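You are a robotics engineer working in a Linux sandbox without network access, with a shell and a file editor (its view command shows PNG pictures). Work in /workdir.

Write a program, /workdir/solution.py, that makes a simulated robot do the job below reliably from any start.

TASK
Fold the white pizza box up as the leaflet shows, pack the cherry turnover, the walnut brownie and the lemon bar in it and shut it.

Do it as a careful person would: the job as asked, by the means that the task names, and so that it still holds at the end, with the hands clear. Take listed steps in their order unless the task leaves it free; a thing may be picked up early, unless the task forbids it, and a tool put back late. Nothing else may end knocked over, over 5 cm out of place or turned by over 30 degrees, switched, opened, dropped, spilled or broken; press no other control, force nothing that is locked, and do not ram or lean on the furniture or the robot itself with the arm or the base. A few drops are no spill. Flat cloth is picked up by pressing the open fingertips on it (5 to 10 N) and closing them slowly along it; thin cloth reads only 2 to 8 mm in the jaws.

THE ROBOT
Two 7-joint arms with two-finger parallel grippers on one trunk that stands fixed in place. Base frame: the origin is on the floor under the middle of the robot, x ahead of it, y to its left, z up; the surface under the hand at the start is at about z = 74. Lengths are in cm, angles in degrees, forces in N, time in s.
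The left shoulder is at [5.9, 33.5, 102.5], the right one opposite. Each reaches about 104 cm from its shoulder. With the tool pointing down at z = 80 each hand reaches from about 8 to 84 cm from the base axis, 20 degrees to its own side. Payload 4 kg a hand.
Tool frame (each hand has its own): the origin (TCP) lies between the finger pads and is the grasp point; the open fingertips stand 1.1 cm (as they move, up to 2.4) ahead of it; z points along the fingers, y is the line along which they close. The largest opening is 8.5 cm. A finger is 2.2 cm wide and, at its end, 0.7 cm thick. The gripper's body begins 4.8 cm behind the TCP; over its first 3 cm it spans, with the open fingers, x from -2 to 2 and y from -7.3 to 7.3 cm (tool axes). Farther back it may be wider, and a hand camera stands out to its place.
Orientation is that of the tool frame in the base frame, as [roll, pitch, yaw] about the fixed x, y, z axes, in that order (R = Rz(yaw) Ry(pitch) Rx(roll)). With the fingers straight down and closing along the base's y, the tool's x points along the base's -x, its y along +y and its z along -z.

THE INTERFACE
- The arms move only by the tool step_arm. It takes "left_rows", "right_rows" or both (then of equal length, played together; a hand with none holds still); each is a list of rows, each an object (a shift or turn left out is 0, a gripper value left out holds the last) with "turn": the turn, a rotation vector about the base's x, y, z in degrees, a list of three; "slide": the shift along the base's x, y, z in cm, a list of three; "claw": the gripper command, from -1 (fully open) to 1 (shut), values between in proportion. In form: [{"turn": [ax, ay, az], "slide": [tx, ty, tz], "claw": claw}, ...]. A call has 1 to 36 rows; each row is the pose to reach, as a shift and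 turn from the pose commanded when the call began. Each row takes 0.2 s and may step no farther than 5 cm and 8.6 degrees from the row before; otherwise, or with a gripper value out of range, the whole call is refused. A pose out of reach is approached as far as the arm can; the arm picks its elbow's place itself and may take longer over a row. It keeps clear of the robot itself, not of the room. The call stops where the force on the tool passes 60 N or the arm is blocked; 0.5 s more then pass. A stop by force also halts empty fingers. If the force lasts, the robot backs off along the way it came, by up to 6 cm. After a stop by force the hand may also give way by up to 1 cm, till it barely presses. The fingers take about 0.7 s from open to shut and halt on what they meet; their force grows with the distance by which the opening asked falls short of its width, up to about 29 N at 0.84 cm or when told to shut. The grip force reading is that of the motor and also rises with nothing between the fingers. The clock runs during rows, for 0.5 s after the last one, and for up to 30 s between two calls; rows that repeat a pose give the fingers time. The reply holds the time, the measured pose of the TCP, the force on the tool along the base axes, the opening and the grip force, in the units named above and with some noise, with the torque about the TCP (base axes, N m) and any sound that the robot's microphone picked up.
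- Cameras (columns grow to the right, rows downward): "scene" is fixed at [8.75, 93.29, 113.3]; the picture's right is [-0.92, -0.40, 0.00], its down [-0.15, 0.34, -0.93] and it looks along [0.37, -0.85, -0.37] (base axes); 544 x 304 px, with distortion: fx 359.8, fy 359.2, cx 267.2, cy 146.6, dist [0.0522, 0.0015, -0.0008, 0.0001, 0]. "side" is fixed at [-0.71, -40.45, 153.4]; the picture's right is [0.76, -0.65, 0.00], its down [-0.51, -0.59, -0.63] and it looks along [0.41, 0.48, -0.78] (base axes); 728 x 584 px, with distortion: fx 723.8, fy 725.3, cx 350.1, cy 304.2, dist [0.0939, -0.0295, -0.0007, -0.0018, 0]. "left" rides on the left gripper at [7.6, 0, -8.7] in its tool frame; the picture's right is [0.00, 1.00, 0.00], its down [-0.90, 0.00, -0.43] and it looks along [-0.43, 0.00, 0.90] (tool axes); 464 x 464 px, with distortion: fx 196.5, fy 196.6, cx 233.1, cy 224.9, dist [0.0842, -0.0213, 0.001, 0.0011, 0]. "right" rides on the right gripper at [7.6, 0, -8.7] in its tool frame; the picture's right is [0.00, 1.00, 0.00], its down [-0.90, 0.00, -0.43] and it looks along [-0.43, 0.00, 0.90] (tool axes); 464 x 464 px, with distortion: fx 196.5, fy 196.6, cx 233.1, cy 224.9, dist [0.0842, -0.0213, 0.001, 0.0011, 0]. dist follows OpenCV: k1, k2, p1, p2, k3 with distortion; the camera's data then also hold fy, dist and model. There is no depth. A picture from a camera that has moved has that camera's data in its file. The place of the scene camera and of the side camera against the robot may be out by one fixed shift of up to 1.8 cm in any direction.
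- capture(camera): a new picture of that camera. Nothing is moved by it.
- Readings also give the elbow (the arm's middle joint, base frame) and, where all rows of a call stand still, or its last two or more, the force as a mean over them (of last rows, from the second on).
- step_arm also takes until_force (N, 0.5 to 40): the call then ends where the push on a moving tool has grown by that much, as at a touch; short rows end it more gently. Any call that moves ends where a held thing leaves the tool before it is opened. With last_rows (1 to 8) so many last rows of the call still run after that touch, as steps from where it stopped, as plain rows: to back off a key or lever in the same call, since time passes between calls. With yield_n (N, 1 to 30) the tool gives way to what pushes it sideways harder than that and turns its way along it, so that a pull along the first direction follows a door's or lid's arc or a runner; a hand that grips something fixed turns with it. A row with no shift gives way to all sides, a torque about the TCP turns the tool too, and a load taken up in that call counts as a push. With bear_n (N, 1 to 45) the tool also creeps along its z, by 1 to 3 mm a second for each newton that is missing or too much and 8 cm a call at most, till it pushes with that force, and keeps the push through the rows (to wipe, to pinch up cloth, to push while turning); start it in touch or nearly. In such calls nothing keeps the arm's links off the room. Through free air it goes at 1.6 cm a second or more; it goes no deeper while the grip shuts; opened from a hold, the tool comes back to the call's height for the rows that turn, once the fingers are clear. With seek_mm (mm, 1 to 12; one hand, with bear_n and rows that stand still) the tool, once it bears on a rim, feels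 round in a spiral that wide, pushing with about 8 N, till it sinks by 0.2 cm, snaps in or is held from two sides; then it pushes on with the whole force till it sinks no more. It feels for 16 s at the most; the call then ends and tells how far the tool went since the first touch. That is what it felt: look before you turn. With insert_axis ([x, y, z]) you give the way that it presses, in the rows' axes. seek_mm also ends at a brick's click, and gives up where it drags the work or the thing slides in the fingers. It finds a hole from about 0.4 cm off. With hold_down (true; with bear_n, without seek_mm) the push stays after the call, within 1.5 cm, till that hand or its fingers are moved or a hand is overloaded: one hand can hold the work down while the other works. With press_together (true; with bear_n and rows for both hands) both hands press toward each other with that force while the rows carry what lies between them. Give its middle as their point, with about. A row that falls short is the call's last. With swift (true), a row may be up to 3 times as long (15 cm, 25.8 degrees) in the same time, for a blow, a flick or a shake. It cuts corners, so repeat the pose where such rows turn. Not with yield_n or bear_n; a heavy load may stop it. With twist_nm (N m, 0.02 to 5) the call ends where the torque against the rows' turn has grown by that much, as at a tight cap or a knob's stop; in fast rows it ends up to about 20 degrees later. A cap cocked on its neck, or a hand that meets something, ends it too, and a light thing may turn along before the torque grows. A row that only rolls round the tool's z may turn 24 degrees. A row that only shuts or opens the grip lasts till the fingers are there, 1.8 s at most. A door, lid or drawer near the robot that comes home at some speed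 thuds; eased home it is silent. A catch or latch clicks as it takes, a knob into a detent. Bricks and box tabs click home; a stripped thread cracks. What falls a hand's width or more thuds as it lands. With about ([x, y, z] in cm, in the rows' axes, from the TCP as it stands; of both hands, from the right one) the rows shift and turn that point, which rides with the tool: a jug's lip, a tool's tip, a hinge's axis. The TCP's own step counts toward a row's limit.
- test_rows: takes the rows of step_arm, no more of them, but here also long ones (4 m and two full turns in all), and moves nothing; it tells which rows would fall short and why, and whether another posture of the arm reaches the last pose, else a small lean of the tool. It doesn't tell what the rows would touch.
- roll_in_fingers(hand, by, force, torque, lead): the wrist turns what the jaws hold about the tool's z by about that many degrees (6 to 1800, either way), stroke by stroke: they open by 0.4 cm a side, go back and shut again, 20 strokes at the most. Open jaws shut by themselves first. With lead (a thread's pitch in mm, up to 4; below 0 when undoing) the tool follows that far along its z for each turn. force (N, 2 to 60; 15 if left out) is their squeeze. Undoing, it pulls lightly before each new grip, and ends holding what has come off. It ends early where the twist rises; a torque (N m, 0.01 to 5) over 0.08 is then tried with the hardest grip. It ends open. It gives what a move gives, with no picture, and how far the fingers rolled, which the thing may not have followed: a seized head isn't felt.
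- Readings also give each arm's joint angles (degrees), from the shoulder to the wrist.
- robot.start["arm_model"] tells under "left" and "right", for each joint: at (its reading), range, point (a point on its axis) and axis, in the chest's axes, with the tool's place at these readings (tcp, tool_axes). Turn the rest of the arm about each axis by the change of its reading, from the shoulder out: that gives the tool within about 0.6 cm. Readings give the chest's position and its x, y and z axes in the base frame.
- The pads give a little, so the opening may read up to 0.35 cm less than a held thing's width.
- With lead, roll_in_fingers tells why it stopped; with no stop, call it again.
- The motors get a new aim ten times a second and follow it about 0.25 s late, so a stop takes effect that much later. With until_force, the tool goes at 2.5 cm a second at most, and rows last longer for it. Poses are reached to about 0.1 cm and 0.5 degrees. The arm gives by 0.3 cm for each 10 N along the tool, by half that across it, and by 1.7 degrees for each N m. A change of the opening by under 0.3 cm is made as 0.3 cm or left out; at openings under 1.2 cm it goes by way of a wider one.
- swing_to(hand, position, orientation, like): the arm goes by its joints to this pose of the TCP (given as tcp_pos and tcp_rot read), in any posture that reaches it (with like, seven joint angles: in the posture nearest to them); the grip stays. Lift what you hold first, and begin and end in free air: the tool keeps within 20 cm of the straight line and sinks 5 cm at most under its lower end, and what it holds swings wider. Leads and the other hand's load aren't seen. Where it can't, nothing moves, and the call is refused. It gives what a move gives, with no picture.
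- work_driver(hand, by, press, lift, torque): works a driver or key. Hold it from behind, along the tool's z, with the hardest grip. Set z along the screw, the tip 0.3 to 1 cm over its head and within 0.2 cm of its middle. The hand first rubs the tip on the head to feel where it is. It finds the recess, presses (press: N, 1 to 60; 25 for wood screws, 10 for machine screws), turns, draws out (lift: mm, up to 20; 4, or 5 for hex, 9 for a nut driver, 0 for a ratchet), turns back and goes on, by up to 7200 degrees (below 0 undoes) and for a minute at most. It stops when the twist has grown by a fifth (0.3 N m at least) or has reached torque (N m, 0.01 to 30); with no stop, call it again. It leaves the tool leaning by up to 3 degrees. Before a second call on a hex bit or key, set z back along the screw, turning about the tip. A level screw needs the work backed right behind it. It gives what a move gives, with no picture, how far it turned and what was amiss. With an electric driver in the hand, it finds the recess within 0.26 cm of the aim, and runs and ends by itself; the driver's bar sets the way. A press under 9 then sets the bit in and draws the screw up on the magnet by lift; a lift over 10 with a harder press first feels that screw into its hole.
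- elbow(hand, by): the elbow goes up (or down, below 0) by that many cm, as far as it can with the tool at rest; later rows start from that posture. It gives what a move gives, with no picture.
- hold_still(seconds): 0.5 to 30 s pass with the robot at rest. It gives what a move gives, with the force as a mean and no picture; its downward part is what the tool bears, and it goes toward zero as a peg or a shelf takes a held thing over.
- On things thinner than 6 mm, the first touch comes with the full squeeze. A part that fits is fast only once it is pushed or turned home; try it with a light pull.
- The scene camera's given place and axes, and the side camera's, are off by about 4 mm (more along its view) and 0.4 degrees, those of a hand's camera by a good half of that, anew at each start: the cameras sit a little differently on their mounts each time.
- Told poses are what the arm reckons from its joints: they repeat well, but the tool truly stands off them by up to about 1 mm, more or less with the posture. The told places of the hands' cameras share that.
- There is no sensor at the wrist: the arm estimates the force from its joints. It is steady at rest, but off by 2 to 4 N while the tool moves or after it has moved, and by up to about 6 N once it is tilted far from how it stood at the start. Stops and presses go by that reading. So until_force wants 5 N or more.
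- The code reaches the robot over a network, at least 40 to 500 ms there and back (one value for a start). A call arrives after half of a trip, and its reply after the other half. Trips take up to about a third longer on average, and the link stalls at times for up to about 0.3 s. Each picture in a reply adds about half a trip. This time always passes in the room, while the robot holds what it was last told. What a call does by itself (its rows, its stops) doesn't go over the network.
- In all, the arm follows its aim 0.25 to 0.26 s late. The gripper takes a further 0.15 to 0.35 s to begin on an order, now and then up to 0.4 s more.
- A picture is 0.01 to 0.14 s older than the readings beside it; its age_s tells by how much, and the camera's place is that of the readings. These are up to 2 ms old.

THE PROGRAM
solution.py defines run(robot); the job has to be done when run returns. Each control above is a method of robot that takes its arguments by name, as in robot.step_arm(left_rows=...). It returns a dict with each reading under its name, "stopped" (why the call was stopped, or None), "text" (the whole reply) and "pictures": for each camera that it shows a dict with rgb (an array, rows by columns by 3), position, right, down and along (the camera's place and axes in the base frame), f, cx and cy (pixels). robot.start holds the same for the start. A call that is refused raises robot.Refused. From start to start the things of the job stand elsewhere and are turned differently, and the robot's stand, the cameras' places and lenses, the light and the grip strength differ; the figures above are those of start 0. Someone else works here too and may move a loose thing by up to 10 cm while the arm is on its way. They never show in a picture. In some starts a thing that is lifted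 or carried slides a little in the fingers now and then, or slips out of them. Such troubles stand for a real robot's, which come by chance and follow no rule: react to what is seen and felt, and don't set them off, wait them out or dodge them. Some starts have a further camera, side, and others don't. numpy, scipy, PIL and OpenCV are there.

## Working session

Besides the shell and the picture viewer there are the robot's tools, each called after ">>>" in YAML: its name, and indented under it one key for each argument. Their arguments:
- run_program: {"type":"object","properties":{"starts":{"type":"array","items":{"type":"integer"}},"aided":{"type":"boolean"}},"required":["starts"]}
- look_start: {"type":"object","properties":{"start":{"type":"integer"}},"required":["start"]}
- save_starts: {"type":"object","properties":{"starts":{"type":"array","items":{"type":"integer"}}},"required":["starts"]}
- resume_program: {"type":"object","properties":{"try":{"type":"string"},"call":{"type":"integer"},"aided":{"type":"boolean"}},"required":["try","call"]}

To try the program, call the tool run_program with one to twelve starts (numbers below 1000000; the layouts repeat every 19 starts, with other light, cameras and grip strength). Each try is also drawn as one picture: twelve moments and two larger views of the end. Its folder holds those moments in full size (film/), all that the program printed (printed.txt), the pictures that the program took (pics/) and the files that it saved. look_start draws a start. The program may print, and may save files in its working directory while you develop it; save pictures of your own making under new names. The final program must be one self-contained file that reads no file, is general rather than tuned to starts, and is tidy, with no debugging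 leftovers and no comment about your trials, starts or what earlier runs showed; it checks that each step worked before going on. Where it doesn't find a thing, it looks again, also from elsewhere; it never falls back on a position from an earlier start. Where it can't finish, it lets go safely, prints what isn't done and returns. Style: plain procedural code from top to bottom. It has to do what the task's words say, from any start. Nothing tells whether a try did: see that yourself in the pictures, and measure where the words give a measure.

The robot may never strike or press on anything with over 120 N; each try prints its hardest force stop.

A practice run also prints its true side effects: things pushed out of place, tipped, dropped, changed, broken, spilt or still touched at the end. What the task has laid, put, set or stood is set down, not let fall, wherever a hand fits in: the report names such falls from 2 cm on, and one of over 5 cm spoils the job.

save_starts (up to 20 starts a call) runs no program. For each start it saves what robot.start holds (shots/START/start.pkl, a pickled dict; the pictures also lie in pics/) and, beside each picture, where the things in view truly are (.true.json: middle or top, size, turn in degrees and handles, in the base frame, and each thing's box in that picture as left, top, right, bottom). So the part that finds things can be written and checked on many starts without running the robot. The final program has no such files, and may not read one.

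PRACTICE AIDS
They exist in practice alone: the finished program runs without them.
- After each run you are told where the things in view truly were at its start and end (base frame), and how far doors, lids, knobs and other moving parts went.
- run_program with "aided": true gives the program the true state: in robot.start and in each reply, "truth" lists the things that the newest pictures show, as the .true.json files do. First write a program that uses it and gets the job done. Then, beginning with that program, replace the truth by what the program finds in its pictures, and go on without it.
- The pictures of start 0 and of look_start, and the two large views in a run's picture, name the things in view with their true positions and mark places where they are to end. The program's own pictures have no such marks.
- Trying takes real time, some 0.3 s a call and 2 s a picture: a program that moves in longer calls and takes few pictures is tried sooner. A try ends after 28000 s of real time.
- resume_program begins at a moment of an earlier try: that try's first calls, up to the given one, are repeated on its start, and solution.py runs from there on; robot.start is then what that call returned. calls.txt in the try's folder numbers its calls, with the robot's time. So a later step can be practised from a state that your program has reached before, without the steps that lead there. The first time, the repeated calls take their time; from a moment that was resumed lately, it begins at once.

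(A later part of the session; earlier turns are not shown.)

>>> run_program:
  starts: [258,259,260,261,262,263,264,265,267,269,273,275]

```text
start 258: the program ran to its end; ended at 1360 s after 546 calls; force stops 0; side effects: none; picture: runs/071_start258/film.png
truly, at the start (base frame, cm): white pizza box middle [42.0, 21.1, 74.1], turned 12.0 degrees; cherry turnover middle [41.9, -18.9, 75.0], turned 76.0 degrees; white pizza box inside top [42.0, 21.3, 74.3], turned 12.0 degrees; walnut brownie middle [57.5, -11.7, 74.9], turned -32.0 degrees; lemon bar middle [56.5, -0.6, 75.0], turned -59.0 degrees; white pizza box right side middle [53.3, 23.4, 74.1], turned to 0.0 degrees (shut 90.0, open 0.0); white pizza box right front ear middle [55.8, 11.4, 74.1], turned to -0.0 degrees (shut 90.0, open 0.0); white pizza box right back ear middle [50.9, 35.2, 74.1], turned to 0.0 degrees (shut 90.0, open 0.0); white pizza box front wall middle [44.4, 9.3, 74.1], turned to -0.0 degrees (shut 90.0, open 0.0); white pizza box back wall middle [39.6, 32.9, 74.1], turned to -0.0 degrees (shut 90.0, open 0.0); box leaflet middle [75.9, 21.8, 87.3], turned -84.0 degrees; white pizza box wall top middle [45.0, 6.6, 74.1], turned to -0.0 degrees (shut 90.0, open 0.0); white pizza box inner wall middle [45.5, 3.9, 74.1], turned to 0.0 degrees (shut 90.0, open 0.0); white pizza box left side middle [30.7, 18.8, 74.1], turned to 0.0 degrees (shut 90.0, open 0.0); white pizza box left front ear middle [33.2, 6.8, 74.1], turned to -0.0 degrees (shut 90.0, open 0.0); white pizza box left back ear middle [28.3, 30.5, 74.1], turned to 0.0 degrees (shut 90.0, open 0.0)
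truly, at the end (base frame, cm): white pizza box middle [46.1, 7.8, 74.1], turned 0.0 degrees; cherry turnover middle [46.0, 3.8, 75.3], turned 1.0 degrees; white pizza box inside top [46.1, 8.0, 74.3], turned 0.0 degrees; walnut brownie middle [49.4, 11.1, 75.2], turned -89.0 degrees; lemon bar middle [42.6, 11.2, 75.3], turned -89.0 degrees; white pizza box wall top middle [46.1, -1.6, 78.9], turned to 92.1 degrees (shut 90.0, open 0.0); white pizza box lid middle [46.1, 8.3, 78.6], turned to 92.2 degrees (shut 90.0, open 0.0); white pizza box inner wall middle [46.1, -1.2, 76.6], turned to 87.0 degrees (shut 90.0, open 0.0); white pizza box front wall middle [46.1, -1.9, 76.6], turned to 89.4 degrees (shut 90.0, open 0.0); white pizza box lid flap middle [46.1, -0.8, 76.3], turned to 88.0 degrees (shut 90.0, open 0.0); white pizza box left front ear middle [39.9, -1.6, 76.6], turned to 89.6 degrees (shut 90.0, open 0.0); white pizza box right front ear middle [52.3, -1.5, 76.6], turned to 89.6 degrees (shut 90.0, open 0.0); white pizza box left lid wing middle [37.3, 8.0, 76.7], turned to 87.8 degrees (shut 90.0, open 0.0); white pizza box right lid wing middle [54.8, 8.1, 76.7], turned to 88.4 degrees (shut 90.0, open 0.0); white pizza box left side middle [36.9, 7.7, 76.6], turned to 89.6 degrees (shut 90.0, open 0.0); white pizza box right side middle [55.2, 7.8, 76.6], turned to 90.0 degrees (shut 90.0, open 0.0)
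truly, parts that move: white pizza box right side turns from 90 (shut) to 0 (open) degrees: 0 at the start, 0 to 153.1 on the way, 90 at the end; white pizza box right front ear turns from 90 (shut) to 0 (open) degrees: -0 at the start, -53.7 to 140.5 on the way, 89.6 at the end; white pizza box right back ear turns from 90 (shut) to 0 (open) degrees: 0 at the start, -53.7 to 159.1 on the way, 94.4 at the end; white pizza box front wall turns from 90 (shut) to 0 (open) degrees: -0 at the start, -0 to 90.8 on the way, 89.4 at the end; white pizza box back wall turns from 90 (shut) to 0 (open) degrees: -0 at the start, -0.9 to 90.7 on the way, 89.9 at the end; white pizza box wall top turns from 90 (shut) to 0 (open) degrees: -0 at the start, -0 to 97.4 on the way, 92.1 at the end; white pizza box inner wall turns from 90 (shut) to 0 (open) degrees: 0 at the start, 0 to 109.3 on the way, 87 at the end; white pizza box left side turns from 90 (shut) to 0 (open) degrees: 0 at the start, 0 to 147.8 on the way, 89.6 at the end
While packing the cherry turnover: the pastry has slipped out of the fingers.
The box is folded, packed and shut.

start 259: the program ran to its end; ended at 1271 s after 532 calls; force stops 0; side effects: none; picture: runs/071_start259/film.png
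truly, at the start (base frame, cm): white pizza box middle [39.3, 22.2, 74.1], turned -4.0 degrees; cherry turnover middle [40.2, -22.5, 75.0], turned -134.0 degrees; white pizza box inside top [39.3, 22.4, 74.3], turned -4.0 degrees; walnut brownie middle [39.1, -6.6, 74.9], turned -120.0 degrees; lemon bar middle [61.2, -10.9, 75.0], turned 160.0 degrees; white pizza box back wall middle [40.1, 34.3, 74.1], turned to -0.0 degrees (shut 90.0, open 0.0); white pizza box right back ear middle [51.6, 33.5, 74.1], turned to 0.0 degrees (shut 90.0, open 0.0); white pizza box right side middle [50.8, 21.5, 74.1], turned to 0.0 degrees (shut 90.0, open 0.0); white pizza box lid middle [40.8, 45.8, 74.1], turned to 0.0 degrees (shut 90.0, open 0.0); white pizza box right lid wing middle [51.4, 45.5, 74.1], turned to 0.0 degrees (shut 90.0, open 0.0); white pizza box left back ear middle [28.5, 35.0, 74.1], turned to 0.0 degrees (shut 90.0, open 0.0); white pizza box left side middle [27.7, 23.0, 74.1], turned to 0.0 degrees (shut 90.0, open 0.0); white pizza box front wall middle [38.5, 10.2, 74.1], turned to -0.0 degrees (shut 90.0, open 0.0); white pizza box left lid wing middle [30.3, 46.8, 74.1], turned to 0.0 degrees (shut 90.0, open 0.0); white pizza box right front ear middle [50.0, 9.3, 74.1], turned to -0.0 degrees (shut 90.0, open 0.0); white pizza box wall top middle [38.3, 7.5, 74.1], turned to -0.0 degrees (shut 90.0, open 0.0)
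truly, at the end (base frame, cm): white pizza box middle [46.1, 7.9, 74.1], turned 2.0 degrees; cherry turnover middle [46.2, 3.7, 75.3], turned -178.0 degrees; white pizza box inside top [46.1, 8.1, 74.3], turned 2.0 degrees; walnut brownie middle [49.3, 11.4, 75.2], turned -88.0 degrees; lemon bar middle [42.5, 11.2, 75.3], turned 92.0 degrees; white pizza box wall top middle [46.4, -1.4, 78.9], turned to 92.5 degrees (shut 90.0, open 0.0); white pizza box lid middle [46.0, 8.6, 78.9], turned to 92.1 degrees (shut 90.0, open 0.0); white pizza box lid flap middle [46.3, -0.6, 77.0], turned to 87.6 degrees (shut 90.0, open 0.0); white pizza box inner wall middle [46.3, -1.1, 76.6], turned to 86.6 degrees (shut 90.0, open 0.0); white pizza box front wall middle [46.4, -1.8, 76.6], turned to 89.4 degrees (shut 90.0, open 0.0); white pizza box left front ear middle [40.1, -1.6, 76.6], turned to 89.6 degrees (shut 90.0, open 0.0); white pizza box right front ear middle [52.6, -1.2, 76.5], turned to 89.6 degrees (shut 90.0, open 0.0); white pizza box left lid wing middle [37.3, 8.0, 77.1], turned to 88.3 degrees (shut 90.0, open 0.0); white pizza box right lid wing middle [54.8, 8.5, 77.1], turned to 89.3 degrees (shut 90.0, open 0.0); white pizza box left side middle [36.9, 7.6, 76.6], turned to 89.7 degrees (shut 90.0, open 0.0); white pizza box right side middle [55.2, 8.2, 76.6], turned to 90.2 degrees (shut 90.0, open 0.0)
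truly, parts that move: white pizza box back wall turns from 90 (shut) to 0 (open) degrees: -0 at the start, -1 to 90.7 on the way, 88 at the end; white pizza box right back ear turns from 90 (shut) to 0 (open) degrees: 0 at the start, -56.4 to 161.2 on the way, 94.9 at the end; white pizza box right side turns from 90 (shut) to 0 (open) degrees: 0 at the start, 0 to 153.9 on the way, 90.2 at the end; white pizza box lid turns from 90 (shut) to 0 (open) degrees: 0 at the start, -0.7 to 92.6 on the way, 92.1 at the end; white pizza box right lid wing turns from 90 (shut) to 0 (open) degrees: 0 at the start, 0 to 149.4 on the way, 89.3 at the end; white pizza box left back ear turns from 90 (shut) to 0 (open) degrees: 0 at the start, -56.7 to 160.8 on the way, 95.6 at the end; white pizza box left side turns from 90 (shut) to 0 (open) degrees: 0 at the start, 0 to 154 on the way, 89.7 at the end; white pizza box front wall turns from 90 (shut) to 0 (open) degrees: -0 at the start, -0 to 90.7 on the way, 89.4 at the end
While packing the lemon bar: the pastry has slipped out of the fingers.
The box is folded, packed and shut.

start 260: the program ran to its end; ended at 1227 s after 456 calls; force stops 0; side effects: none; picture: runs/071_start260/film.png
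truly, at the start (base frame, cm): white pizza box middle [59.7, 16.2, 74.1], turned -4.0 degrees; cherry turnover middle [47.0, -12.2, 75.0], turned 15.0 degrees; white pizza box inside top [59.7, 16.4, 74.3], turned -4.0 degrees; walnut brownie middle [39.8, -2.2, 74.9], turned -112.0 degrees; lemon bar middle [66.3, -22.1, 75.0], turned 66.0 degrees; white pizza box inner wall middle [58.6, -1.2, 74.1], turned to 0.0 degrees (shut 90.0, open 0.0); white pizza box left back ear middle [49.0, 29.0, 74.1], turned to 0.0 degrees (shut 90.0, open 0.0); white pizza box left side middle [48.2, 17.0, 74.1], turned to 0.0 degrees (shut 90.0, open 0.0); white pizza box wall top middle [58.8, 1.5, 74.1], turned to -0.0 degrees (shut 90.0, open 0.0); white pizza box back wall middle [60.5, 28.3, 74.1], turned to -0.0 degrees (shut 90.0, open 0.0); white pizza box left front ear middle [47.4, 4.8, 74.1], turned to -0.0 degrees (shut 90.0, open 0.0); white pizza box front wall middle [58.9, 4.2, 74.1], turned to -0.0 degrees (shut 90.0, open 0.0); white pizza box left lid wing middle [50.7, 40.8, 74.1], turned to 0.0 degrees (shut 90.0, open 0.0); white pizza box lid middle [61.3, 39.8, 74.1], turned to 0.0 degrees (shut 90.0, open 0.0); white pizza box right front ear middle [70.5, 3.3, 74.1], turned to -0.0 degrees (shut 90.0, open 0.0); white pizza box right back ear middle [72.0, 27.5, 74.1], turned to 0.0 degrees (shut 90.0, open 0.0)
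truly, at the end (base frame, cm): white pizza box middle [46.0, 7.8, 74.1], turned 0.0 degrees; cherry turnover middle [46.1, 3.7, 75.3], turned 0.0 degrees; white pizza box inside top [46.0, 8.0, 74.3], turned 0.0 degrees; walnut brownie middle [49.4, 11.1, 75.2], turned -90.0 degrees; lemon bar middle [42.5, 11.1, 75.3], turned 90.0 degrees; white pizza box wall top middle [46.0, -1.6, 79.0], turned to 90.2 degrees (shut 90.0, open 0.0); white pizza box lid middle [46.0, 8.3, 78.6], turned to 92.6 degrees (shut 90.0, open 0.0); white pizza box inner wall middle [46.0, -1.2, 76.6], turned to 88.9 degrees (shut 90.0, open 0.0); white pizza box front wall middle [46.0, -1.9, 76.6], turned to 89.4 degrees (shut 90.0, open 0.0); white pizza box lid flap middle [46.0, -0.8, 76.3], turned to 87.6 degrees (shut 90.0, open 0.0); white pizza box right front ear middle [52.3, -1.5, 76.6], turned to 89.6 degrees (shut 90.0, open 0.0); white pizza box left front ear middle [39.8, -1.6, 76.6], turned to 89.6 degrees (shut 90.0, open 0.0); white pizza box right lid wing middle [54.8, 8.1, 76.7], turned to 87.8 degrees (shut 90.0, open 0.0); white pizza box left lid wing middle [37.2, 8.0, 76.7], turned to 87.8 degrees (shut 90.0, open 0.0); white pizza box right side middle [55.2, 7.8, 76.6], turned to 89.6 degrees (shut 90.0, open 0.0); white pizza box left side middle [36.8, 7.8, 76.6], turned to 89.8 degrees (shut 90.0, open 0.0)
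truly, parts that move: white pizza box inner wall turns from 90 (shut) to 0 (open) degrees: 0 at the start, 0 to 120.4 on the way, 88.9 at the end; white pizza box left back ear turns from 90 (shut) to 0 (open) degrees: 0 at the start, -38.5 to 157.9 on the way, 93.2 at the end; white pizza box left side turns from 90 (shut) to 0 (open) degrees: 0 at the start, 0 to 149 on the way, 89.8 at the end; white pizza box wall top turns from 90 (shut) to 0 (open) degrees: -0 at the start, -0 to 94.7 on the way, 90.2 at the end; white pizza box back wall turns from 90 (shut) to 0 (open) degrees: -0 at the start, -1.8 to 90.6 on the way, 89.5 at the end; white pizza box left front ear turns from 90 (shut) to 0 (open) degrees: -0 at the start, -38.5 to 136 on the way, 89.6 at the end; white pizza box front wall turns from 90 (shut) to 0 (open) degrees: -0 at the start, -0 to 91.4 on the way, 89.4 at the end; white pizza box left lid wing turns from 90 (shut) to 0 (open) degrees: 0 at the start, 0 to 144.7 on the way, 87.8 at the end
The box is folded, packed and shut.

start 261: the program ran to its end; ended at 1209 s after 433 calls; force stops 0; side effects: none; picture: runs/071_start261/film.png
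truly, at the start (base frame, cm): white pizza box middle [51.4, 12.0, 74.1], turned 10.0 degrees; cherry turnover middle [36.0, -24.5, 75.0], turned -105.0 degrees; white pizza box inside top [51.3, 12.2, 74.3], turned 10.0 degrees; walnut brownie middle [44.1, -21.8, 74.9], turned 64.0 degrees; lemon bar middle [63.5, -20.5, 75.0], turned -20.0 degrees; white pizza box back wall middle [49.2, 23.9, 74.1], turned to -0.0 degrees (shut 90.0, open 0.0); white pizza box right side middle [62.7, 14.1, 74.1], turned to 0.0 degrees (shut 90.0, open 0.0); white pizza box left side middle [40.0, 10.0, 74.1], turned to 0.0 degrees (shut 90.0, open 0.0); white pizza box right back ear middle [60.6, 25.9, 74.1], turned to 0.0 degrees (shut 90.0, open 0.0); white pizza box front wall middle [53.5, 0.2, 74.1], turned to -0.0 degrees (shut 90.0, open 0.0); white pizza box left back ear middle [37.9, 21.8, 74.1], turned to 0.0 degrees (shut 90.0, open 0.0); white pizza box wall top middle [54.0, -2.5, 74.1], turned to -0.0 degrees (shut 90.0, open 0.0); white pizza box right front ear middle [64.9, 2.0, 74.1], turned to -0.0 degrees (shut 90.0, open 0.0); white pizza box left front ear middle [42.2, -2.0, 74.1], turned to -0.0 degrees (shut 90.0, open 0.0); white pizza box lid middle [47.2, 35.3, 74.1], turned to 0.0 degrees (shut 90.0, open 0.0); white pizza box inner wall middle [54.5, -5.2, 74.1], turned to 0.0 degrees (shut 90.0, open 0.0)
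truly, at the end (base frame, cm): white pizza box middle [47.1, 7.8, 74.1], turned 0.0 degrees; cherry turnover middle [47.0, 3.8, 75.3], turned -180.0 degrees; white pizza box inside top [47.1, 7.9, 74.3], turned 0.0 degrees; walnut brownie middle [50.5, 11.2, 75.2], turned 90.0 degrees; lemon bar middle [43.7, 11.2, 75.3], turned -89.0 degrees; white pizza box wall top middle [47.1, -1.6, 78.9], turned to 92.2 degrees (shut 90.0, open 0.0); white pizza box lid middle [47.1, 8.3, 78.6], turned to 92.6 degrees (shut 90.0, open 0.0); white pizza box inner wall middle [47.1, -1.2, 76.6], turned to 87.0 degrees (shut 90.0, open 0.0); white pizza box front wall middle [47.2, -1.9, 76.6], turned to 89.4 degrees (shut 90.0, open 0.0); white pizza box lid flap middle [47.1, -0.8, 76.3], turned to 87.5 degrees (shut 90.0, open 0.0); white pizza box left front ear middle [40.9, -1.6, 76.6], turned to 89.6 degrees (shut 90.0, open 0.0); white pizza box right front ear middle [53.4, -1.5, 76.6], turned to 89.6 degrees (shut 90.0, open 0.0); white pizza box left lid wing middle [38.3, 8.0, 76.7], turned to 88.2 degrees (shut 90.0, open 0.0); white pizza box right lid wing middle [55.9, 8.1, 76.7], turned to 87.8 degrees (shut 90.0, open 0.0); white pizza box left side middle [37.9, 7.7, 76.6], turned to 90.0 degrees (shut 90.0, open 0.0); white pizza box right side middle [56.2, 7.8, 76.6], turned to 89.9 degrees (shut 90.0, open 0.0)
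truly, parts that move: white pizza box back wall turns from 90 (shut) to 0 (open) degrees: -0 at the start, -1 to 90.7 on the way, 89.5 at the end; white pizza box right side turns from 90 (shut) to 0 (open) degrees: 0 at the start, 0 to 149.6 on the way, 89.9 at the end; white pizza box left side turns from 90 (shut) to 0 (open) degrees: 0 at the start, 0 to 150.4 on the way, 90 at the end; white pizza box right back ear turns from 90 (shut) to 0 (open) degrees: 0 at the start, -40.4 to 158.2 on the way, 93.8 at the end; white pizza box front wall turns from 90 (shut) to 0 (open) degrees: -0 at the start, -0 to 90.9 on the way, 89.4 at the end; white pizza box left back ear turns from 90 (shut) to 0 (open) degrees: 0 at the start, -43.9 to 160.1 on the way, 95.1 at the end; white pizza box wall top turns from 90 (shut) to 0 (open) degrees: -0 at the start, -0 to 98 on the way, 92.2 at the end; white pizza box right front ear turns from 90 (shut) to 0 (open) degrees: -0 at the start, -40.4 to 141 on the way, 89.6 at the end
The box is folded, packed and shut.

start 262: the program ran to its end; ended at 1112 s after 445 calls; force stops 0; side effects: none; picture: runs/071_start262/film.png
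truly, at the start (base frame, cm): white pizza box middle [41.2, 18.2, 74.1], turned 3.0 degrees; cherry turnover middle [46.7, -14.7, 75.0], turned 89.0 degrees; white pizza box inside top [41.1, 18.4, 74.3], turned 3.0 degrees; walnut brownie middle [56.2, -25.7, 74.9], turned 160.0 degrees; lemon bar middle [59.6, -14.1, 75.0], turned 112.0 degrees; white pizza box right side middle [52.7, 18.9, 74.1], turned to 0.0 degrees (shut 90.0, open 0.0); white pizza box front wall middle [41.8, 6.1, 74.1], turned to -0.0 degrees (shut 90.0, open 0.0); white pizza box left side middle [29.6, 17.5, 74.1], turned to 0.0 degrees (shut 90.0, open 0.0); white pizza box back wall middle [40.5, 30.3, 74.1], turned to -0.0 degrees (shut 90.0, open 0.0); white pizza box wall top middle [42.0, 3.4, 74.1], turned to -0.0 degrees (shut 90.0, open 0.0); white pizza box right front ear middle [53.4, 6.6, 74.1], turned to -0.0 degrees (shut 90.0, open 0.0); white pizza box inner wall middle [42.2, 0.7, 74.1], turned to 0.0 degrees (shut 90.0, open 0.0); white pizza box right back ear middle [52.0, 30.9, 74.1], turned to 0.0 degrees (shut 90.0, open 0.0); white pizza box left front ear middle [30.3, 5.3, 74.1], turned to -0.0 degrees (shut 90.0, open 0.0); white pizza box left back ear middle [28.9, 29.6, 74.1], turned to 0.0 degrees (shut 90.0, open 0.0); white pizza box lid middle [39.8, 41.8, 74.1], turned to 0.0 degrees (shut 90.0, open 0.0)
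truly, at the end (base frame, cm): white pizza box middle [47.2, 7.4, 74.1], turned 0.0 degrees; cherry turnover middle [47.2, 3.2, 75.3], turned 0.0 degrees; white pizza box inside top [47.2, 7.5, 74.3], turned 0.0 degrees; walnut brownie middle [50.6, 10.5, 75.2], turned 90.0 degrees; lemon bar middle [43.9, 10.8, 75.3], turned 90.0 degrees; white pizza box wall top middle [47.3, -2.0, 78.9], turned to 92.1 degrees (shut 90.0, open 0.0); white pizza box lid middle [47.2, 8.0, 79.0], turned to 91.7 degrees (shut 90.0, open 0.0); white pizza box lid flap middle [47.3, -1.2, 77.1], turned to 88.0 degrees (shut 90.0, open 0.0); white pizza box inner wall middle [47.3, -1.6, 76.6], turned to 87.0 degrees (shut 90.0, open 0.0); white pizza box front wall middle [47.3, -2.3, 76.6], turned to 89.4 degrees (shut 90.0, open 0.0); white pizza box right front ear middle [53.5, -1.9, 76.5], turned to 89.6 degrees (shut 90.0, open 0.0); white pizza box left front ear middle [41.1, -2.0, 76.5], turned to 89.6 degrees (shut 90.0, open 0.0); white pizza box right lid wing middle [56.0, 7.7, 77.1], turned to 87.9 degrees (shut 90.0, open 0.0); white pizza box left lid wing middle [38.5, 7.7, 77.1], turned to 87.9 degrees (shut 90.0, open 0.0); white pizza box right side middle [56.4, 7.4, 76.6], turned to 90.1 degrees (shut 90.0, open 0.0); white pizza box left side middle [38.1, 7.3, 76.6], turned to 90.1 degrees (shut 90.0, open 0.0)
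truly, parts that move: white pizza box right side turns from 90 (shut) to 0 (open) degrees: 0 at the start, 0 to 151.2 on the way, 90.1 at the end; white pizza box front wall turns from 90 (shut) to 0 (open) degrees: -0 at the start, -0 to 90.8 on the way, 89.4 at the end; white pizza box left side turns from 90 (shut) to 0 (open) degrees: 0 at the start, 0 to 152.5 on the way, 90.1 at the end; white pizza box back wall turns from 90 (shut) to 0 (open) degrees: -0 at the start, -1 to 90.7 on the way, 88 at the end; white pizza box wall top turns from 90 (shut) to 0 (open) degrees: -0 at the start, -0 to 97.3 on the way, 92.1 at the end; white pizza box right front ear turns from 90 (shut) to 0 (open) degrees: -0 at the start, -47.1 to 140.7 on the way, 89.6 at the end; white pizza box inner wall turns from 90 (shut) to 0 (open) degrees: 0 at the start, 0 to 108.5 on the way, 87 at the end; white pizza box right back ear turns from 90 (shut) to 0 (open) degrees: 0 at the start, -47 to 160.2 on the way, 95 at the end
The box is folded, packed and shut.

start 263: the program ran to its end; ended at 1237 s after 476 calls; force stops 0; side effects: none; picture: runs/071_start263/film.png
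truly, at the start (base frame, cm): white pizza box middle [44.9, 13.5, 74.1], turned 0.0 degrees; cherry turnover middle [43.8, -27.5, 75.0], turned 160.0 degrees; white pizza box inside top [44.9, 13.7, 74.3], turned 0.0 degrees; walnut brownie middle [62.3, -9.3, 74.9], turned 40.0 degrees; lemon bar middle [64.5, -24.0, 75.0], turned -130.0 degrees; white pizza box left side middle [33.4, 13.5, 74.1], turned to 0.0 degrees (shut 90.0, open 0.0); white pizza box front wall middle [45.0, 1.5, 74.1], turned to -0.0 degrees (shut 90.0, open 0.0); white pizza box right side middle [56.5, 13.6, 74.1], turned to 0.0 degrees (shut 90.0, open 0.0); white pizza box back wall middle [44.9, 25.6, 74.1], turned to -0.0 degrees (shut 90.0, open 0.0); white pizza box wall top middle [45.0, -1.3, 74.1], turned to -0.0 degrees (shut 90.0, open 0.0); white pizza box inner wall middle [45.1, -4.0, 74.1], turned to 0.0 degrees (shut 90.0, open 0.0); white pizza box left front ear middle [33.5, 1.2, 74.1], turned to -0.0 degrees (shut 90.0, open 0.0); white pizza box left back ear middle [33.3, 25.5, 74.1], turned to 0.0 degrees (shut 90.0, open 0.0); white pizza box right front ear middle [56.6, 1.4, 74.1], turned to -0.0 degrees (shut 90.0, open 0.0); white pizza box right back ear middle [56.4, 25.6, 74.1], turned to 0.0 degrees (shut 90.0, open 0.0); white pizza box lid middle [44.8, 37.2, 74.1], turned to 0.0 degrees (shut 90.0, open 0.0)
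truly, at the end (base frame, cm): white pizza box middle [46.0, 8.9, 74.1], turned 0.0 degrees; cherry turnover middle [46.1, 5.0, 75.3], turned 180.0 degrees; white pizza box inside top [46.0, 9.0, 74.3], turned 0.0 degrees; walnut brownie middle [49.4, 12.2, 75.2], turned 90.0 degrees; lemon bar middle [42.6, 12.3, 75.3], turned -90.0 degrees; white pizza box wall top middle [45.9, -0.5, 78.9], turned to 92.5 degrees (shut 90.0, open 0.0); white pizza box lid middle [46.0, 9.5, 79.0], turned to 91.8 degrees (shut 90.0, open 0.0); white pizza box lid flap middle [45.9, 0.3, 77.1], turned to 87.9 degrees (shut 90.0, open 0.0); white pizza box inner wall middle [45.9, -0.1, 76.6], turned to 86.7 degrees (shut 90.0, open 0.0); white pizza box front wall middle [45.9, -0.8, 76.6], turned to 89.4 degrees (shut 90.0, open 0.0); white pizza box left front ear middle [39.7, -0.4, 76.6], turned to 89.6 degrees (shut 90.0, open 0.0); white pizza box right front ear middle [52.2, -0.5, 76.5], turned to 89.6 degrees (shut 90.0, open 0.0); white pizza box left lid wing middle [37.2, 9.2, 77.1], turned to 88.6 degrees (shut 90.0, open 0.0); white pizza box right lid wing middle [54.7, 9.2, 77.1], turned to 88.4 degrees (shut 90.0, open 0.0); white pizza box left side middle [36.8, 8.9, 76.6], turned to 89.8 degrees (shut 90.0, open 0.0); white pizza box right side middle [55.1, 8.8, 76.6], turned to 90.1 degrees (shut 90.0, open 0.0)
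truly, parts that move: white pizza box left side turns from 90 (shut) to 0 (open) degrees: 0 at the start, 0 to 152.8 on the way, 89.8 at the end; white pizza box front wall turns from 90 (shut) to 0 (open) degrees: -0 at the start, -0 to 90.8 on the way, 89.4 at the end; white pizza box right side turns from 90 (shut) to 0 (open) degrees: 0 at the start, 0 to 150.3 on the way, 90.1 at the end; white pizza box back wall turns from 90 (shut) to 0 (open) degrees: -0 at the start, -0.8 to 90.7 on the way, 87.9 at the end; white pizza box wall top turns from 90 (shut) to 0 (open) degrees: -0 at the start, -0 to 98 on the way, 92.5 at the end; white pizza box inner wall turns from 90 (shut) to 0 (open) degrees: 0 at the start, 0 to 101.3 on the way, 86.7 at the end; white pizza box left front ear turns from 90 (shut) to 0 (open) degrees: -0 at the start, -52.8 to 140.4 on the way, 89.6 at the end; white pizza box left back ear turns from 90 (shut) to 0 (open) degrees: 0 at the start, -52.8 to 160.2 on the way, 95.2 at the end
While packing the lemon bar: the pastry has slipped out of the fingers.
The box is folded, packed and shut.

start 264: the program ran to its end; ended at 1326 s after 480 calls; force stops 0; side effects: none; picture: runs/071_start264/film.png
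truly, at the start (base frame, cm): white pizza box middle [44.7, 24.3, 74.1], turned 16.0 degrees; cherry turnover middle [40.6, -6.7, 75.0], turned 170.0 degrees; white pizza box inside top [44.6, 24.5, 74.3], turned 16.0 degrees; walnut brownie middle [53.3, -17.8, 74.9], turned -118.0 degrees; lemon bar middle [65.7, -7.3, 75.0], turned 7.0 degrees; white pizza box right side middle [55.8, 27.4, 74.1], turned to 0.0 degrees (shut 90.0, open 0.0); white pizza box front wall middle [47.9, 12.7, 74.1], turned to -0.0 degrees (shut 90.0, open 0.0); white pizza box back wall middle [41.5, 36.0, 74.1], turned to -0.0 degrees (shut 90.0, open 0.0); white pizza box right back ear middle [52.6, 39.0, 74.1], turned to 0.0 degrees (shut 90.0, open 0.0); white pizza box right front ear middle [59.1, 15.6, 74.1], turned to -0.0 degrees (shut 90.0, open 0.0); white pizza box left side middle [33.5, 21.2, 74.1], turned to 0.0 degrees (shut 90.0, open 0.0); white pizza box wall top middle [48.7, 10.1, 74.1], turned to -0.0 degrees (shut 90.0, open 0.0); white pizza box inner wall middle [49.4, 7.5, 74.1], turned to 0.0 degrees (shut 90.0, open 0.0); white pizza box left back ear middle [30.3, 32.8, 74.1], turned to 0.0 degrees (shut 90.0, open 0.0); white pizza box left front ear middle [36.8, 9.4, 74.1], turned to -0.0 degrees (shut 90.0, open 0.0); box leaflet middle [77.7, 27.6, 87.3], turned -100.0 degrees
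truly, at the end (base frame, cm): white pizza box middle [46.1, 11.7, 74.1], turned 0.0 degrees; cherry turnover middle [46.0, 7.6, 75.3], turned -180.0 degrees; white pizza box inside top [46.1, 11.9, 74.3], turned 0.0 degrees; walnut brownie middle [49.5, 15.1, 75.2], turned -90.0 degrees; lemon bar middle [42.7, 15.1, 75.3], turned -90.0 degrees; white pizza box wall top middle [46.1, 2.4, 78.9], turned to 92.2 degrees (shut 90.0, open 0.0); white pizza box lid middle [46.1, 12.3, 78.6], turned to 92.7 degrees (shut 90.0, open 0.0); white pizza box inner wall middle [46.1, 2.7, 76.6], turned to 87.0 degrees (shut 90.0, open 0.0); white pizza box front wall middle [46.1, 2.0, 76.6], turned to 89.4 degrees (shut 90.0, open 0.0); white pizza box lid flap middle [46.1, 3.1, 76.3], turned to 87.4 degrees (shut 90.0, open 0.0); white pizza box right front ear middle [52.3, 2.4, 76.6], turned to 89.6 degrees (shut 90.0, open 0.0); white pizza box left front ear middle [39.8, 2.4, 76.6], turned to 89.6 degrees (shut 90.0, open 0.0); white pizza box right lid wing middle [54.8, 12.0, 76.7], turned to 87.8 degrees (shut 90.0, open 0.0); white pizza box left lid wing middle [37.3, 12.0, 76.7], turned to 88.1 degrees (shut 90.0, open 0.0); white pizza box right side middle [55.2, 11.7, 76.6], turned to 89.8 degrees (shut 90.0, open 0.0); white pizza box left side middle [36.9, 11.7, 76.6], turned to 89.9 degrees (shut 90.0, open 0.0)
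truly, parts that move: white pizza box right side turns from 90 (shut) to 0 (open) degrees: 0 at the start, 0 to 149.9 on the way, 89.8 at the end; white pizza box front wall turns from 90 (shut) to 0 (open) degrees: -0 at the start, -0 to 90.9 on the way, 89.4 at the end; white pizza box back wall turns from 90 (shut) to 0 (open) degrees: -0 at the start, -1.3 to 90.6 on the way, 89.4 at the end; white pizza box right back ear turns from 90 (shut) to 0 (open) degrees: 0 at the start, -41.9 to 159 on the way, 94 at the end; white pizza box right front ear turns from 90 (shut) to 0 (open) degrees: -0 at the start, -41.9 to 141.1 on the way, 89.6 at the end; white pizza box left side turns from 90 (shut) to 0 (open) degrees: 0 at the start, 0 to 150.8 on the way, 89.9 at the end; white pizza box wall top turns from 90 (shut) to 0 (open) degrees: -0 at the start, -0 to 97.5 on the way, 92.2 at the end; white pizza box inner wall turns from 90 (shut) to 0 (open) degrees: 0 at the start, 0 to 109.3 on the way, 87 at the end
The box is folded, packed and shut.

start 265: the program ran to its end; ended at 1294 s after 509 calls; force stops 0; side effects: none; picture: runs/071_start265/film.png
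truly, at the start (base frame, cm): white pizza box middle [52.6, 15.0, 74.1], turned -24.0 degrees; cherry turnover middle [44.0, -24.8, 75.0], turned 26.0 degrees; white pizza box inside top [52.7, 15.1, 74.3], turned -24.0 degrees; walnut brownie middle [41.4, -12.0, 74.9], turned -164.0 degrees; lemon bar middle [53.2, -16.8, 75.0], turned 4.0 degrees; white pizza box left side middle [42.1, 19.7, 74.1], turned to 0.0 degrees (shut 90.0, open 0.0); white pizza box front wall middle [47.7, 3.9, 74.1], turned to -0.0 degrees (shut 90.0, open 0.0); white pizza box right side middle [63.2, 10.3, 74.1], turned to 0.0 degrees (shut 90.0, open 0.0); white pizza box back wall middle [57.5, 26.0, 74.1], turned to -0.0 degrees (shut 90.0, open 0.0); white pizza box wall top middle [46.6, 1.4, 74.1], turned to -0.0 degrees (shut 90.0, open 0.0); white pizza box left front ear middle [37.1, 8.5, 74.1], turned to -0.0 degrees (shut 90.0, open 0.0); white pizza box right front ear middle [58.2, -0.9, 74.1], turned to -0.0 degrees (shut 90.0, open 0.0); white pizza box left back ear middle [47.0, 30.7, 74.1], turned to 0.0 degrees (shut 90.0, open 0.0); white pizza box right back ear middle [68.1, 21.3, 74.1], turned to 0.0 degrees (shut 90.0, open 0.0); white pizza box inner wall middle [45.5, -1.0, 74.1], turned to 0.0 degrees (shut 90.0, open 0.0); white pizza box lid middle [62.2, 36.6, 74.1], turned to 0.0 degrees (shut 90.0, open 0.0)
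truly, at the end (base frame, cm): white pizza box middle [47.1, 7.7, 74.1], turned -1.0 degrees; cherry turnover middle [46.8, 3.8, 75.3], turned -2.0 degrees; white pizza box inside top [47.1, 7.9, 74.3], turned -1.0 degrees; walnut brownie middle [50.7, 11.0, 75.2], turned 88.0 degrees; lemon bar middle [44.0, 11.4, 75.3], turned -92.0 degrees; white pizza box wall top middle [46.9, -1.6, 79.0], turned to 90.3 degrees (shut 90.0, open 0.0); white pizza box lid middle [47.2, 8.3, 78.6], turned to 92.8 degrees (shut 90.0, open 0.0); white pizza box inner wall middle [46.9, -1.2, 76.6], turned to 88.8 degrees (shut 90.0, open 0.0); white pizza box front wall middle [46.9, -2.0, 76.6], turned to 89.4 degrees (shut 90.0, open 0.0); white pizza box lid flap middle [47.0, -0.9, 76.3], turned to 87.3 degrees (shut 90.0, open 0.0); white pizza box right front ear middle [53.2, -1.8, 76.6], turned to 89.6 degrees (shut 90.0, open 0.0); white pizza box left front ear middle [40.7, -1.5, 76.6], turned to 89.6 degrees (shut 90.0, open 0.0); white pizza box right lid wing middle [55.9, 7.8, 76.7], turned to 87.8 degrees (shut 90.0, open 0.0); white pizza box left lid wing middle [38.4, 8.2, 76.7], turned to 87.8 degrees (shut 90.0, open 0.0); white pizza box right side middle [56.3, 7.5, 76.6], turned to 89.6 degrees (shut 90.0, open 0.0); white pizza box left side middle [38.0, 7.9, 76.6], turned to 89.6 degrees (shut 90.0, open 0.0)
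truly, parts that move: white pizza box left side turns from 90 (shut) to 0 (open) degrees: 0 at the start, 0 to 147.3 on the way, 89.6 at the end; white pizza box front wall turns from 90 (shut) to 0 (open) degrees: -0 at the start, -0 to 91 on the way, 89.4 at the end; white pizza box right side turns from 90 (shut) to 0 (open) degrees: 0 at the start, 0 to 146.6 on the way, 89.6 at the end; white pizza box back wall turns from 90 (shut) to 0 (open) degrees: -0 at the start, -1.1 to 90.6 on the way, 89.3 at the end; white pizza box wall top turns from 90 (shut) to 0 (open) degrees: -0 at the start, -0 to 94.4 on the way, 90.3 at the end; white pizza box left front ear turns from 90 (shut) to 0 (open) degrees: -0 at the start, -30.7 to 139.6 on the way, 89.6 at the end; white pizza box right front ear turns from 90 (shut) to 0 (open) degrees: -0 at the start, -27.9 to 139 on the way, 89.6 at the end; white pizza box left back ear turns from 90 (shut) to 0 (open) degrees: 0 at the start, -30.6 to 158.9 on the way, 93.7 at the end
While raising the front wall: something lies in the way of the fingers.
While packing the lemon bar: the pastry has slipped out of the fingers.
The box is folded, packed and shut.

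start 267: the program ran to its end; ended at 1315 s after 480 calls; force stops 0; side effects: none; picture: runs/071_start267/film.png
truly, at the start (base frame, cm): white pizza box middle [34.6, 7.1, 74.1], turned 7.0 degrees; cherry turnover middle [38.0, -21.1, 75.0], turned 106.0 degrees; white pizza box inside top [34.6, 7.3, 74.3], turned 7.0 degrees; walnut brownie middle [61.3, -6.0, 74.9], turned 180.0 degrees; lemon bar middle [48.1, -19.4, 75.0], turned -24.0 degrees; white pizza box right side middle [46.1, 8.5, 74.1], turned to 0.0 degrees (shut 90.0, open 0.0); white pizza box right back ear middle [44.7, 20.4, 74.1], turned to 0.0 degrees (shut 90.0, open 0.0); white pizza box inner wall middle [36.7, -10.3, 74.1], turned to 0.0 degrees (shut 90.0, open 0.0); white pizza box right front ear middle [47.5, -3.7, 74.1], turned to -0.0 degrees (shut 90.0, open 0.0); white pizza box back wall middle [33.2, 19.1, 74.1], turned to -0.0 degrees (shut 90.0, open 0.0); white pizza box wall top middle [36.4, -7.6, 74.1], turned to -0.0 degrees (shut 90.0, open 0.0); box leaflet middle [67.7, 21.9, 87.3], turned -87.0 degrees; white pizza box front wall middle [36.0, -4.9, 74.1], turned to -0.0 degrees (shut 90.0, open 0.0); white pizza box right lid wing middle [42.3, 32.2, 74.1], turned to 0.0 degrees (shut 90.0, open 0.0); white pizza box left side middle [23.1, 5.8, 74.1], turned to 0.0 degrees (shut 90.0, open 0.0); white pizza box lid middle [31.8, 30.6, 74.1], turned to 0.0 degrees (shut 90.0, open 0.0)
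truly, at the end (base frame, cm): white pizza box middle [41.0, 7.9, 74.1], turned 0.0 degrees; cherry turnover middle [41.1, 3.8, 75.3], turned -180.0 degrees; white pizza box inside top [41.0, 8.1, 74.3], turned 0.0 degrees; walnut brownie middle [44.3, 11.1, 75.2], turned 90.0 degrees; lemon bar middle [37.5, 11.2, 75.3], turned -90.0 degrees; white pizza box wall top middle [41.1, -1.4, 78.9], turned to 92.5 degrees (shut 90.0, open 0.0); white pizza box lid middle [41.0, 8.6, 78.9], turned to 92.3 degrees (shut 90.0, open 0.0); white pizza box lid flap middle [41.1, -0.6, 76.9], turned to 87.4 degrees (shut 90.0, open 0.0); white pizza box inner wall middle [41.1, -1.1, 76.6], turned to 86.7 degrees (shut 90.0, open 0.0); white pizza box front wall middle [41.1, -1.8, 76.6], turned to 89.4 degrees (shut 90.0, open 0.0); white pizza box left front ear middle [34.8, -1.5, 76.6], turned to 89.6 degrees (shut 90.0, open 0.0); white pizza box right front ear middle [47.3, -1.4, 76.6], turned to 89.6 degrees (shut 90.0, open 0.0); white pizza box left lid wing middle [32.3, 8.2, 77.0], turned to 88.5 degrees (shut 90.0, open 0.0); white pizza box right lid wing middle [49.8, 8.3, 77.0], turned to 88.8 degrees (shut 90.0, open 0.0); white pizza box left side middle [31.9, 7.9, 76.6], turned to 89.6 degrees (shut 90.0, open 0.0); white pizza box right side middle [50.2, 7.9, 76.6], turned to 89.8 degrees (shut 90.0, open 0.0)
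truly, parts that move: white pizza box right side turns from 90 (shut) to 0 (open) degrees: 0 at the start, 0 to 155.3 on the way, 89.8 at the end; white pizza box right back ear turns from 90 (shut) to 0 (open) degrees: 0 at the start, -60.9 to 160.6 on the way, 95.1 at the end; white pizza box inner wall turns from 90 (shut) to 0 (open) degrees: 0 at the start, 0 to 108.1 on the way, 86.7 at the end; white pizza box right front ear turns from 90 (shut) to 0 (open) degrees: -0 at the start, -60.9 to 140.7 on the way, 89.6 at the end; white pizza box back wall turns from 90 (shut) to 0 (open) degrees: -0 at the start, -1.3 to 90.7 on the way, 87.9 at the end; white pizza box wall top turns from 90 (shut) to 0 (open) degrees: -0 at the start, -0 to 97.7 on the way, 92.5 at the end; white pizza box front wall turns from 90 (shut) to 0 (open) degrees: -0 at the start, -0 to 90.7 on the way, 89.4 at the end; white pizza box right lid wing turns from 90 (shut) to 0 (open) degrees: 0 at the start, 0 to 148.6 on the way, 88.8 at the end
The box is folded, packed and shut.

start 269: the program ran to its end; ended at 1236 s after 462 calls; force stops 0; side effects: none; picture: runs/071_start269/film.png
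truly, at the start (base frame, cm): white pizza box middle [41.6, 13.9, 74.1], turned 6.0 degrees; cherry turnover middle [30.9, -23.0, 75.0], turned 134.0 degrees; white pizza box inside top [41.6, 14.1, 74.3], turned 6.0 degrees; walnut brownie middle [45.5, -13.6, 74.9], turned -98.0 degrees; lemon bar middle [55.2, -12.8, 75.0], turned -123.0 degrees; white pizza box right side middle [53.1, 15.0, 74.1], turned to 0.0 degrees (shut 90.0, open 0.0); white pizza box right back ear middle [52.0, 27.0, 74.1], turned to 0.0 degrees (shut 90.0, open 0.0); white pizza box back wall middle [40.5, 25.9, 74.1], turned to -0.0 degrees (shut 90.0, open 0.0); white pizza box right front ear middle [54.3, 2.8, 74.1], turned to -0.0 degrees (shut 90.0, open 0.0); white pizza box front wall middle [42.8, 1.9, 74.1], turned to -0.0 degrees (shut 90.0, open 0.0); box leaflet middle [78.4, 8.9, 87.3], turned -81.0 degrees; white pizza box wall top middle [43.1, -0.8, 74.1], turned to -0.0 degrees (shut 90.0, open 0.0); white pizza box right lid wing middle [49.8, 38.8, 74.1], turned to 0.0 degrees (shut 90.0, open 0.0); white pizza box left side middle [30.1, 12.8, 74.1], turned to 0.0 degrees (shut 90.0, open 0.0); white pizza box inner wall middle [43.3, -3.5, 74.1], turned to 0.0 degrees (shut 90.0, open 0.0); white pizza box lid middle [39.3, 37.4, 74.1], turned to 0.0 degrees (shut 90.0, open 0.0)
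truly, at the end (base frame, cm): white pizza box middle [47.2, 7.6, 74.1], turned 0.0 degrees; cherry turnover middle [47.3, 3.6, 75.3], turned 180.0 degrees; white pizza box inside top [47.2, 7.7, 74.3], turned 0.0 degrees; walnut brownie middle [50.6, 10.9, 75.2], turned -90.0 degrees; lemon bar middle [43.8, 11.0, 75.3], turned -90.0 degrees; white pizza box wall top middle [47.2, -1.8, 78.9], turned to 91.9 degrees (shut 90.0, open 0.0); white pizza box lid middle [47.2, 8.2, 78.9], turned to 92.5 degrees (shut 90.0, open 0.0); white pizza box lid flap middle [47.2, -1.0, 76.8], turned to 87.2 degrees (shut 90.0, open 0.0); white pizza box inner wall middle [47.2, -1.4, 76.6], turned to 87.2 degrees (shut 90.0, open 0.0); white pizza box front wall middle [47.2, -2.1, 76.6], turned to 89.4 degrees (shut 90.0, open 0.0); white pizza box left front ear middle [41.0, -1.7, 76.6], turned to 89.6 degrees (shut 90.0, open 0.0); white pizza box right front ear middle [53.4, -1.8, 76.5], turned to 89.6 degrees (shut 90.0, open 0.0); white pizza box left lid wing middle [38.5, 8.0, 77.0], turned to 87.9 degrees (shut 90.0, open 0.0); white pizza box right lid wing middle [56.0, 7.9, 77.0], turned to 88.6 degrees (shut 90.0, open 0.0); white pizza box left side middle [38.1, 7.6, 76.6], turned to 90.0 degrees (shut 90.0, open 0.0); white pizza box right side middle [56.4, 7.5, 76.6], turned to 90.3 degrees (shut 90.0, open 0.0)
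truly, parts that move: white pizza box right side turns from 90 (shut) to 0 (open) degrees: 0 at the start, 0 to 153.5 on the way, 90.3 at the end; white pizza box right back ear turns from 90 (shut) to 0 (open) degrees: 0 at the start, -55 to 160.8 on the way, 95.2 at the end; white pizza box back wall turns from 90 (shut) to 0 (open) degrees: -0 at the start, -1 to 90.7 on the way, 87.9 at the end; white pizza box right front ear turns from 90 (shut) to 0 (open) degrees: -0 at the start, -55 to 142.2 on the way, 89.6 at the end; white pizza box front wall turns from 90 (shut) to 0 (open) degrees: -0 at the start, -0 to 90.8 on the way, 89.4 at the end; white pizza box wall top turns from 90 (shut) to 0 (open) degrees: -0 at the start, -0 to 97.7 on the way, 91.9 at the end; white pizza box right lid wing turns from 90 (shut) to 0 (open) degrees: 0 at the start, 0 to 148.2 on the way, 88.6 at the end; white pizza box left side turns from 90 (shut) to 0 (open) degrees: 0 at the start, 0 to 148.8 on the way, 90 at the end
The box is folded, packed and shut.

start 273: the program ran to its end; ended at 1269 s after 469 calls; force stops 0; side effects: none; picture: runs/071_start273/film.png
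truly, at the start (base frame, cm): white pizza box middle [58.0, 19.6, 74.1], turned 17.0 degrees; cherry turnover middle [51.0, -17.2, 75.0], turned 29.0 degrees; white pizza box inside top [57.9, 19.8, 74.3], turned 17.0 degrees; walnut brownie middle [68.2, -24.4, 74.9], turned 85.0 degrees; lemon bar middle [58.8, -7.1, 75.0], turned 150.0 degrees; white pizza box back wall middle [54.4, 31.2, 74.1], turned to -0.0 degrees (shut 90.0, open 0.0); white pizza box right back ear middle [65.5, 34.5, 74.1], turned to 0.0 degrees (shut 90.0, open 0.0); white pizza box left back ear middle [43.4, 27.7, 74.1], turned to 0.0 degrees (shut 90.0, open 0.0); white pizza box lid middle [51.0, 42.2, 74.1], turned to 0.0 degrees (shut 90.0, open 0.0); white pizza box right side middle [69.0, 23.0, 74.1], turned to 0.0 degrees (shut 90.0, open 0.0); white pizza box left side middle [46.9, 16.2, 74.1], turned to 0.0 degrees (shut 90.0, open 0.0); white pizza box right lid wing middle [61.1, 45.6, 74.1], turned to 0.0 degrees (shut 90.0, open 0.0); white pizza box left lid wing middle [40.8, 39.4, 74.1], turned to 0.0 degrees (shut 90.0, open 0.0); white pizza box front wall middle [61.5, 8.1, 74.1], turned to -0.0 degrees (shut 90.0, open 0.0); white pizza box lid flap middle [47.8, 52.8, 74.1], turned to 0.0 degrees (shut 90.0, open 0.0); white pizza box wall top middle [62.3, 5.5, 74.1], turned to -0.0 degrees (shut 90.0, open 0.0)
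truly, at the end (base frame, cm): white pizza box middle [49.0, 12.0, 74.1], turned -1.0 degrees; cherry turnover middle [48.8, 8.0, 75.3], turned -1.0 degrees; white pizza box inside top [49.0, 12.2, 74.3], turned -1.0 degrees; walnut brownie middle [52.5, 15.3, 75.2], turned 89.0 degrees; lemon bar middle [45.7, 15.5, 75.3], turned 89.0 degrees; white pizza box wall top middle [48.9, 2.7, 78.9], turned to 91.7 degrees (shut 90.0, open 0.0); white pizza box lid middle [49.1, 12.6, 78.6], turned to 92.4 degrees (shut 90.0, open 0.0); white pizza box inner wall middle [48.9, 3.1, 76.6], turned to 87.4 degrees (shut 90.0, open 0.0); white pizza box front wall middle [48.9, 2.4, 76.6], turned to 89.4 degrees (shut 90.0, open 0.0); white pizza box lid flap middle [48.9, 3.4, 76.3], turned to 87.8 degrees (shut 90.0, open 0.0); white pizza box left front ear middle [42.7, 2.8, 76.6], turned to 89.6 degrees (shut 90.0, open 0.0); white pizza box right front ear middle [55.1, 2.6, 76.6], turned to 89.6 degrees (shut 90.0, open 0.0); white pizza box right lid wing middle [57.8, 12.2, 76.7], turned to 87.8 degrees (shut 90.0, open 0.0); white pizza box left lid wing middle [40.3, 12.4, 76.7], turned to 87.8 degrees (shut 90.0, open 0.0); white pizza box right side middle [58.2, 11.9, 76.6], turned to 89.8 degrees (shut 90.0, open 0.0); white pizza box left side middle [39.9, 12.2, 76.6], turned to 89.6 degrees (shut 90.0, open 0.0)
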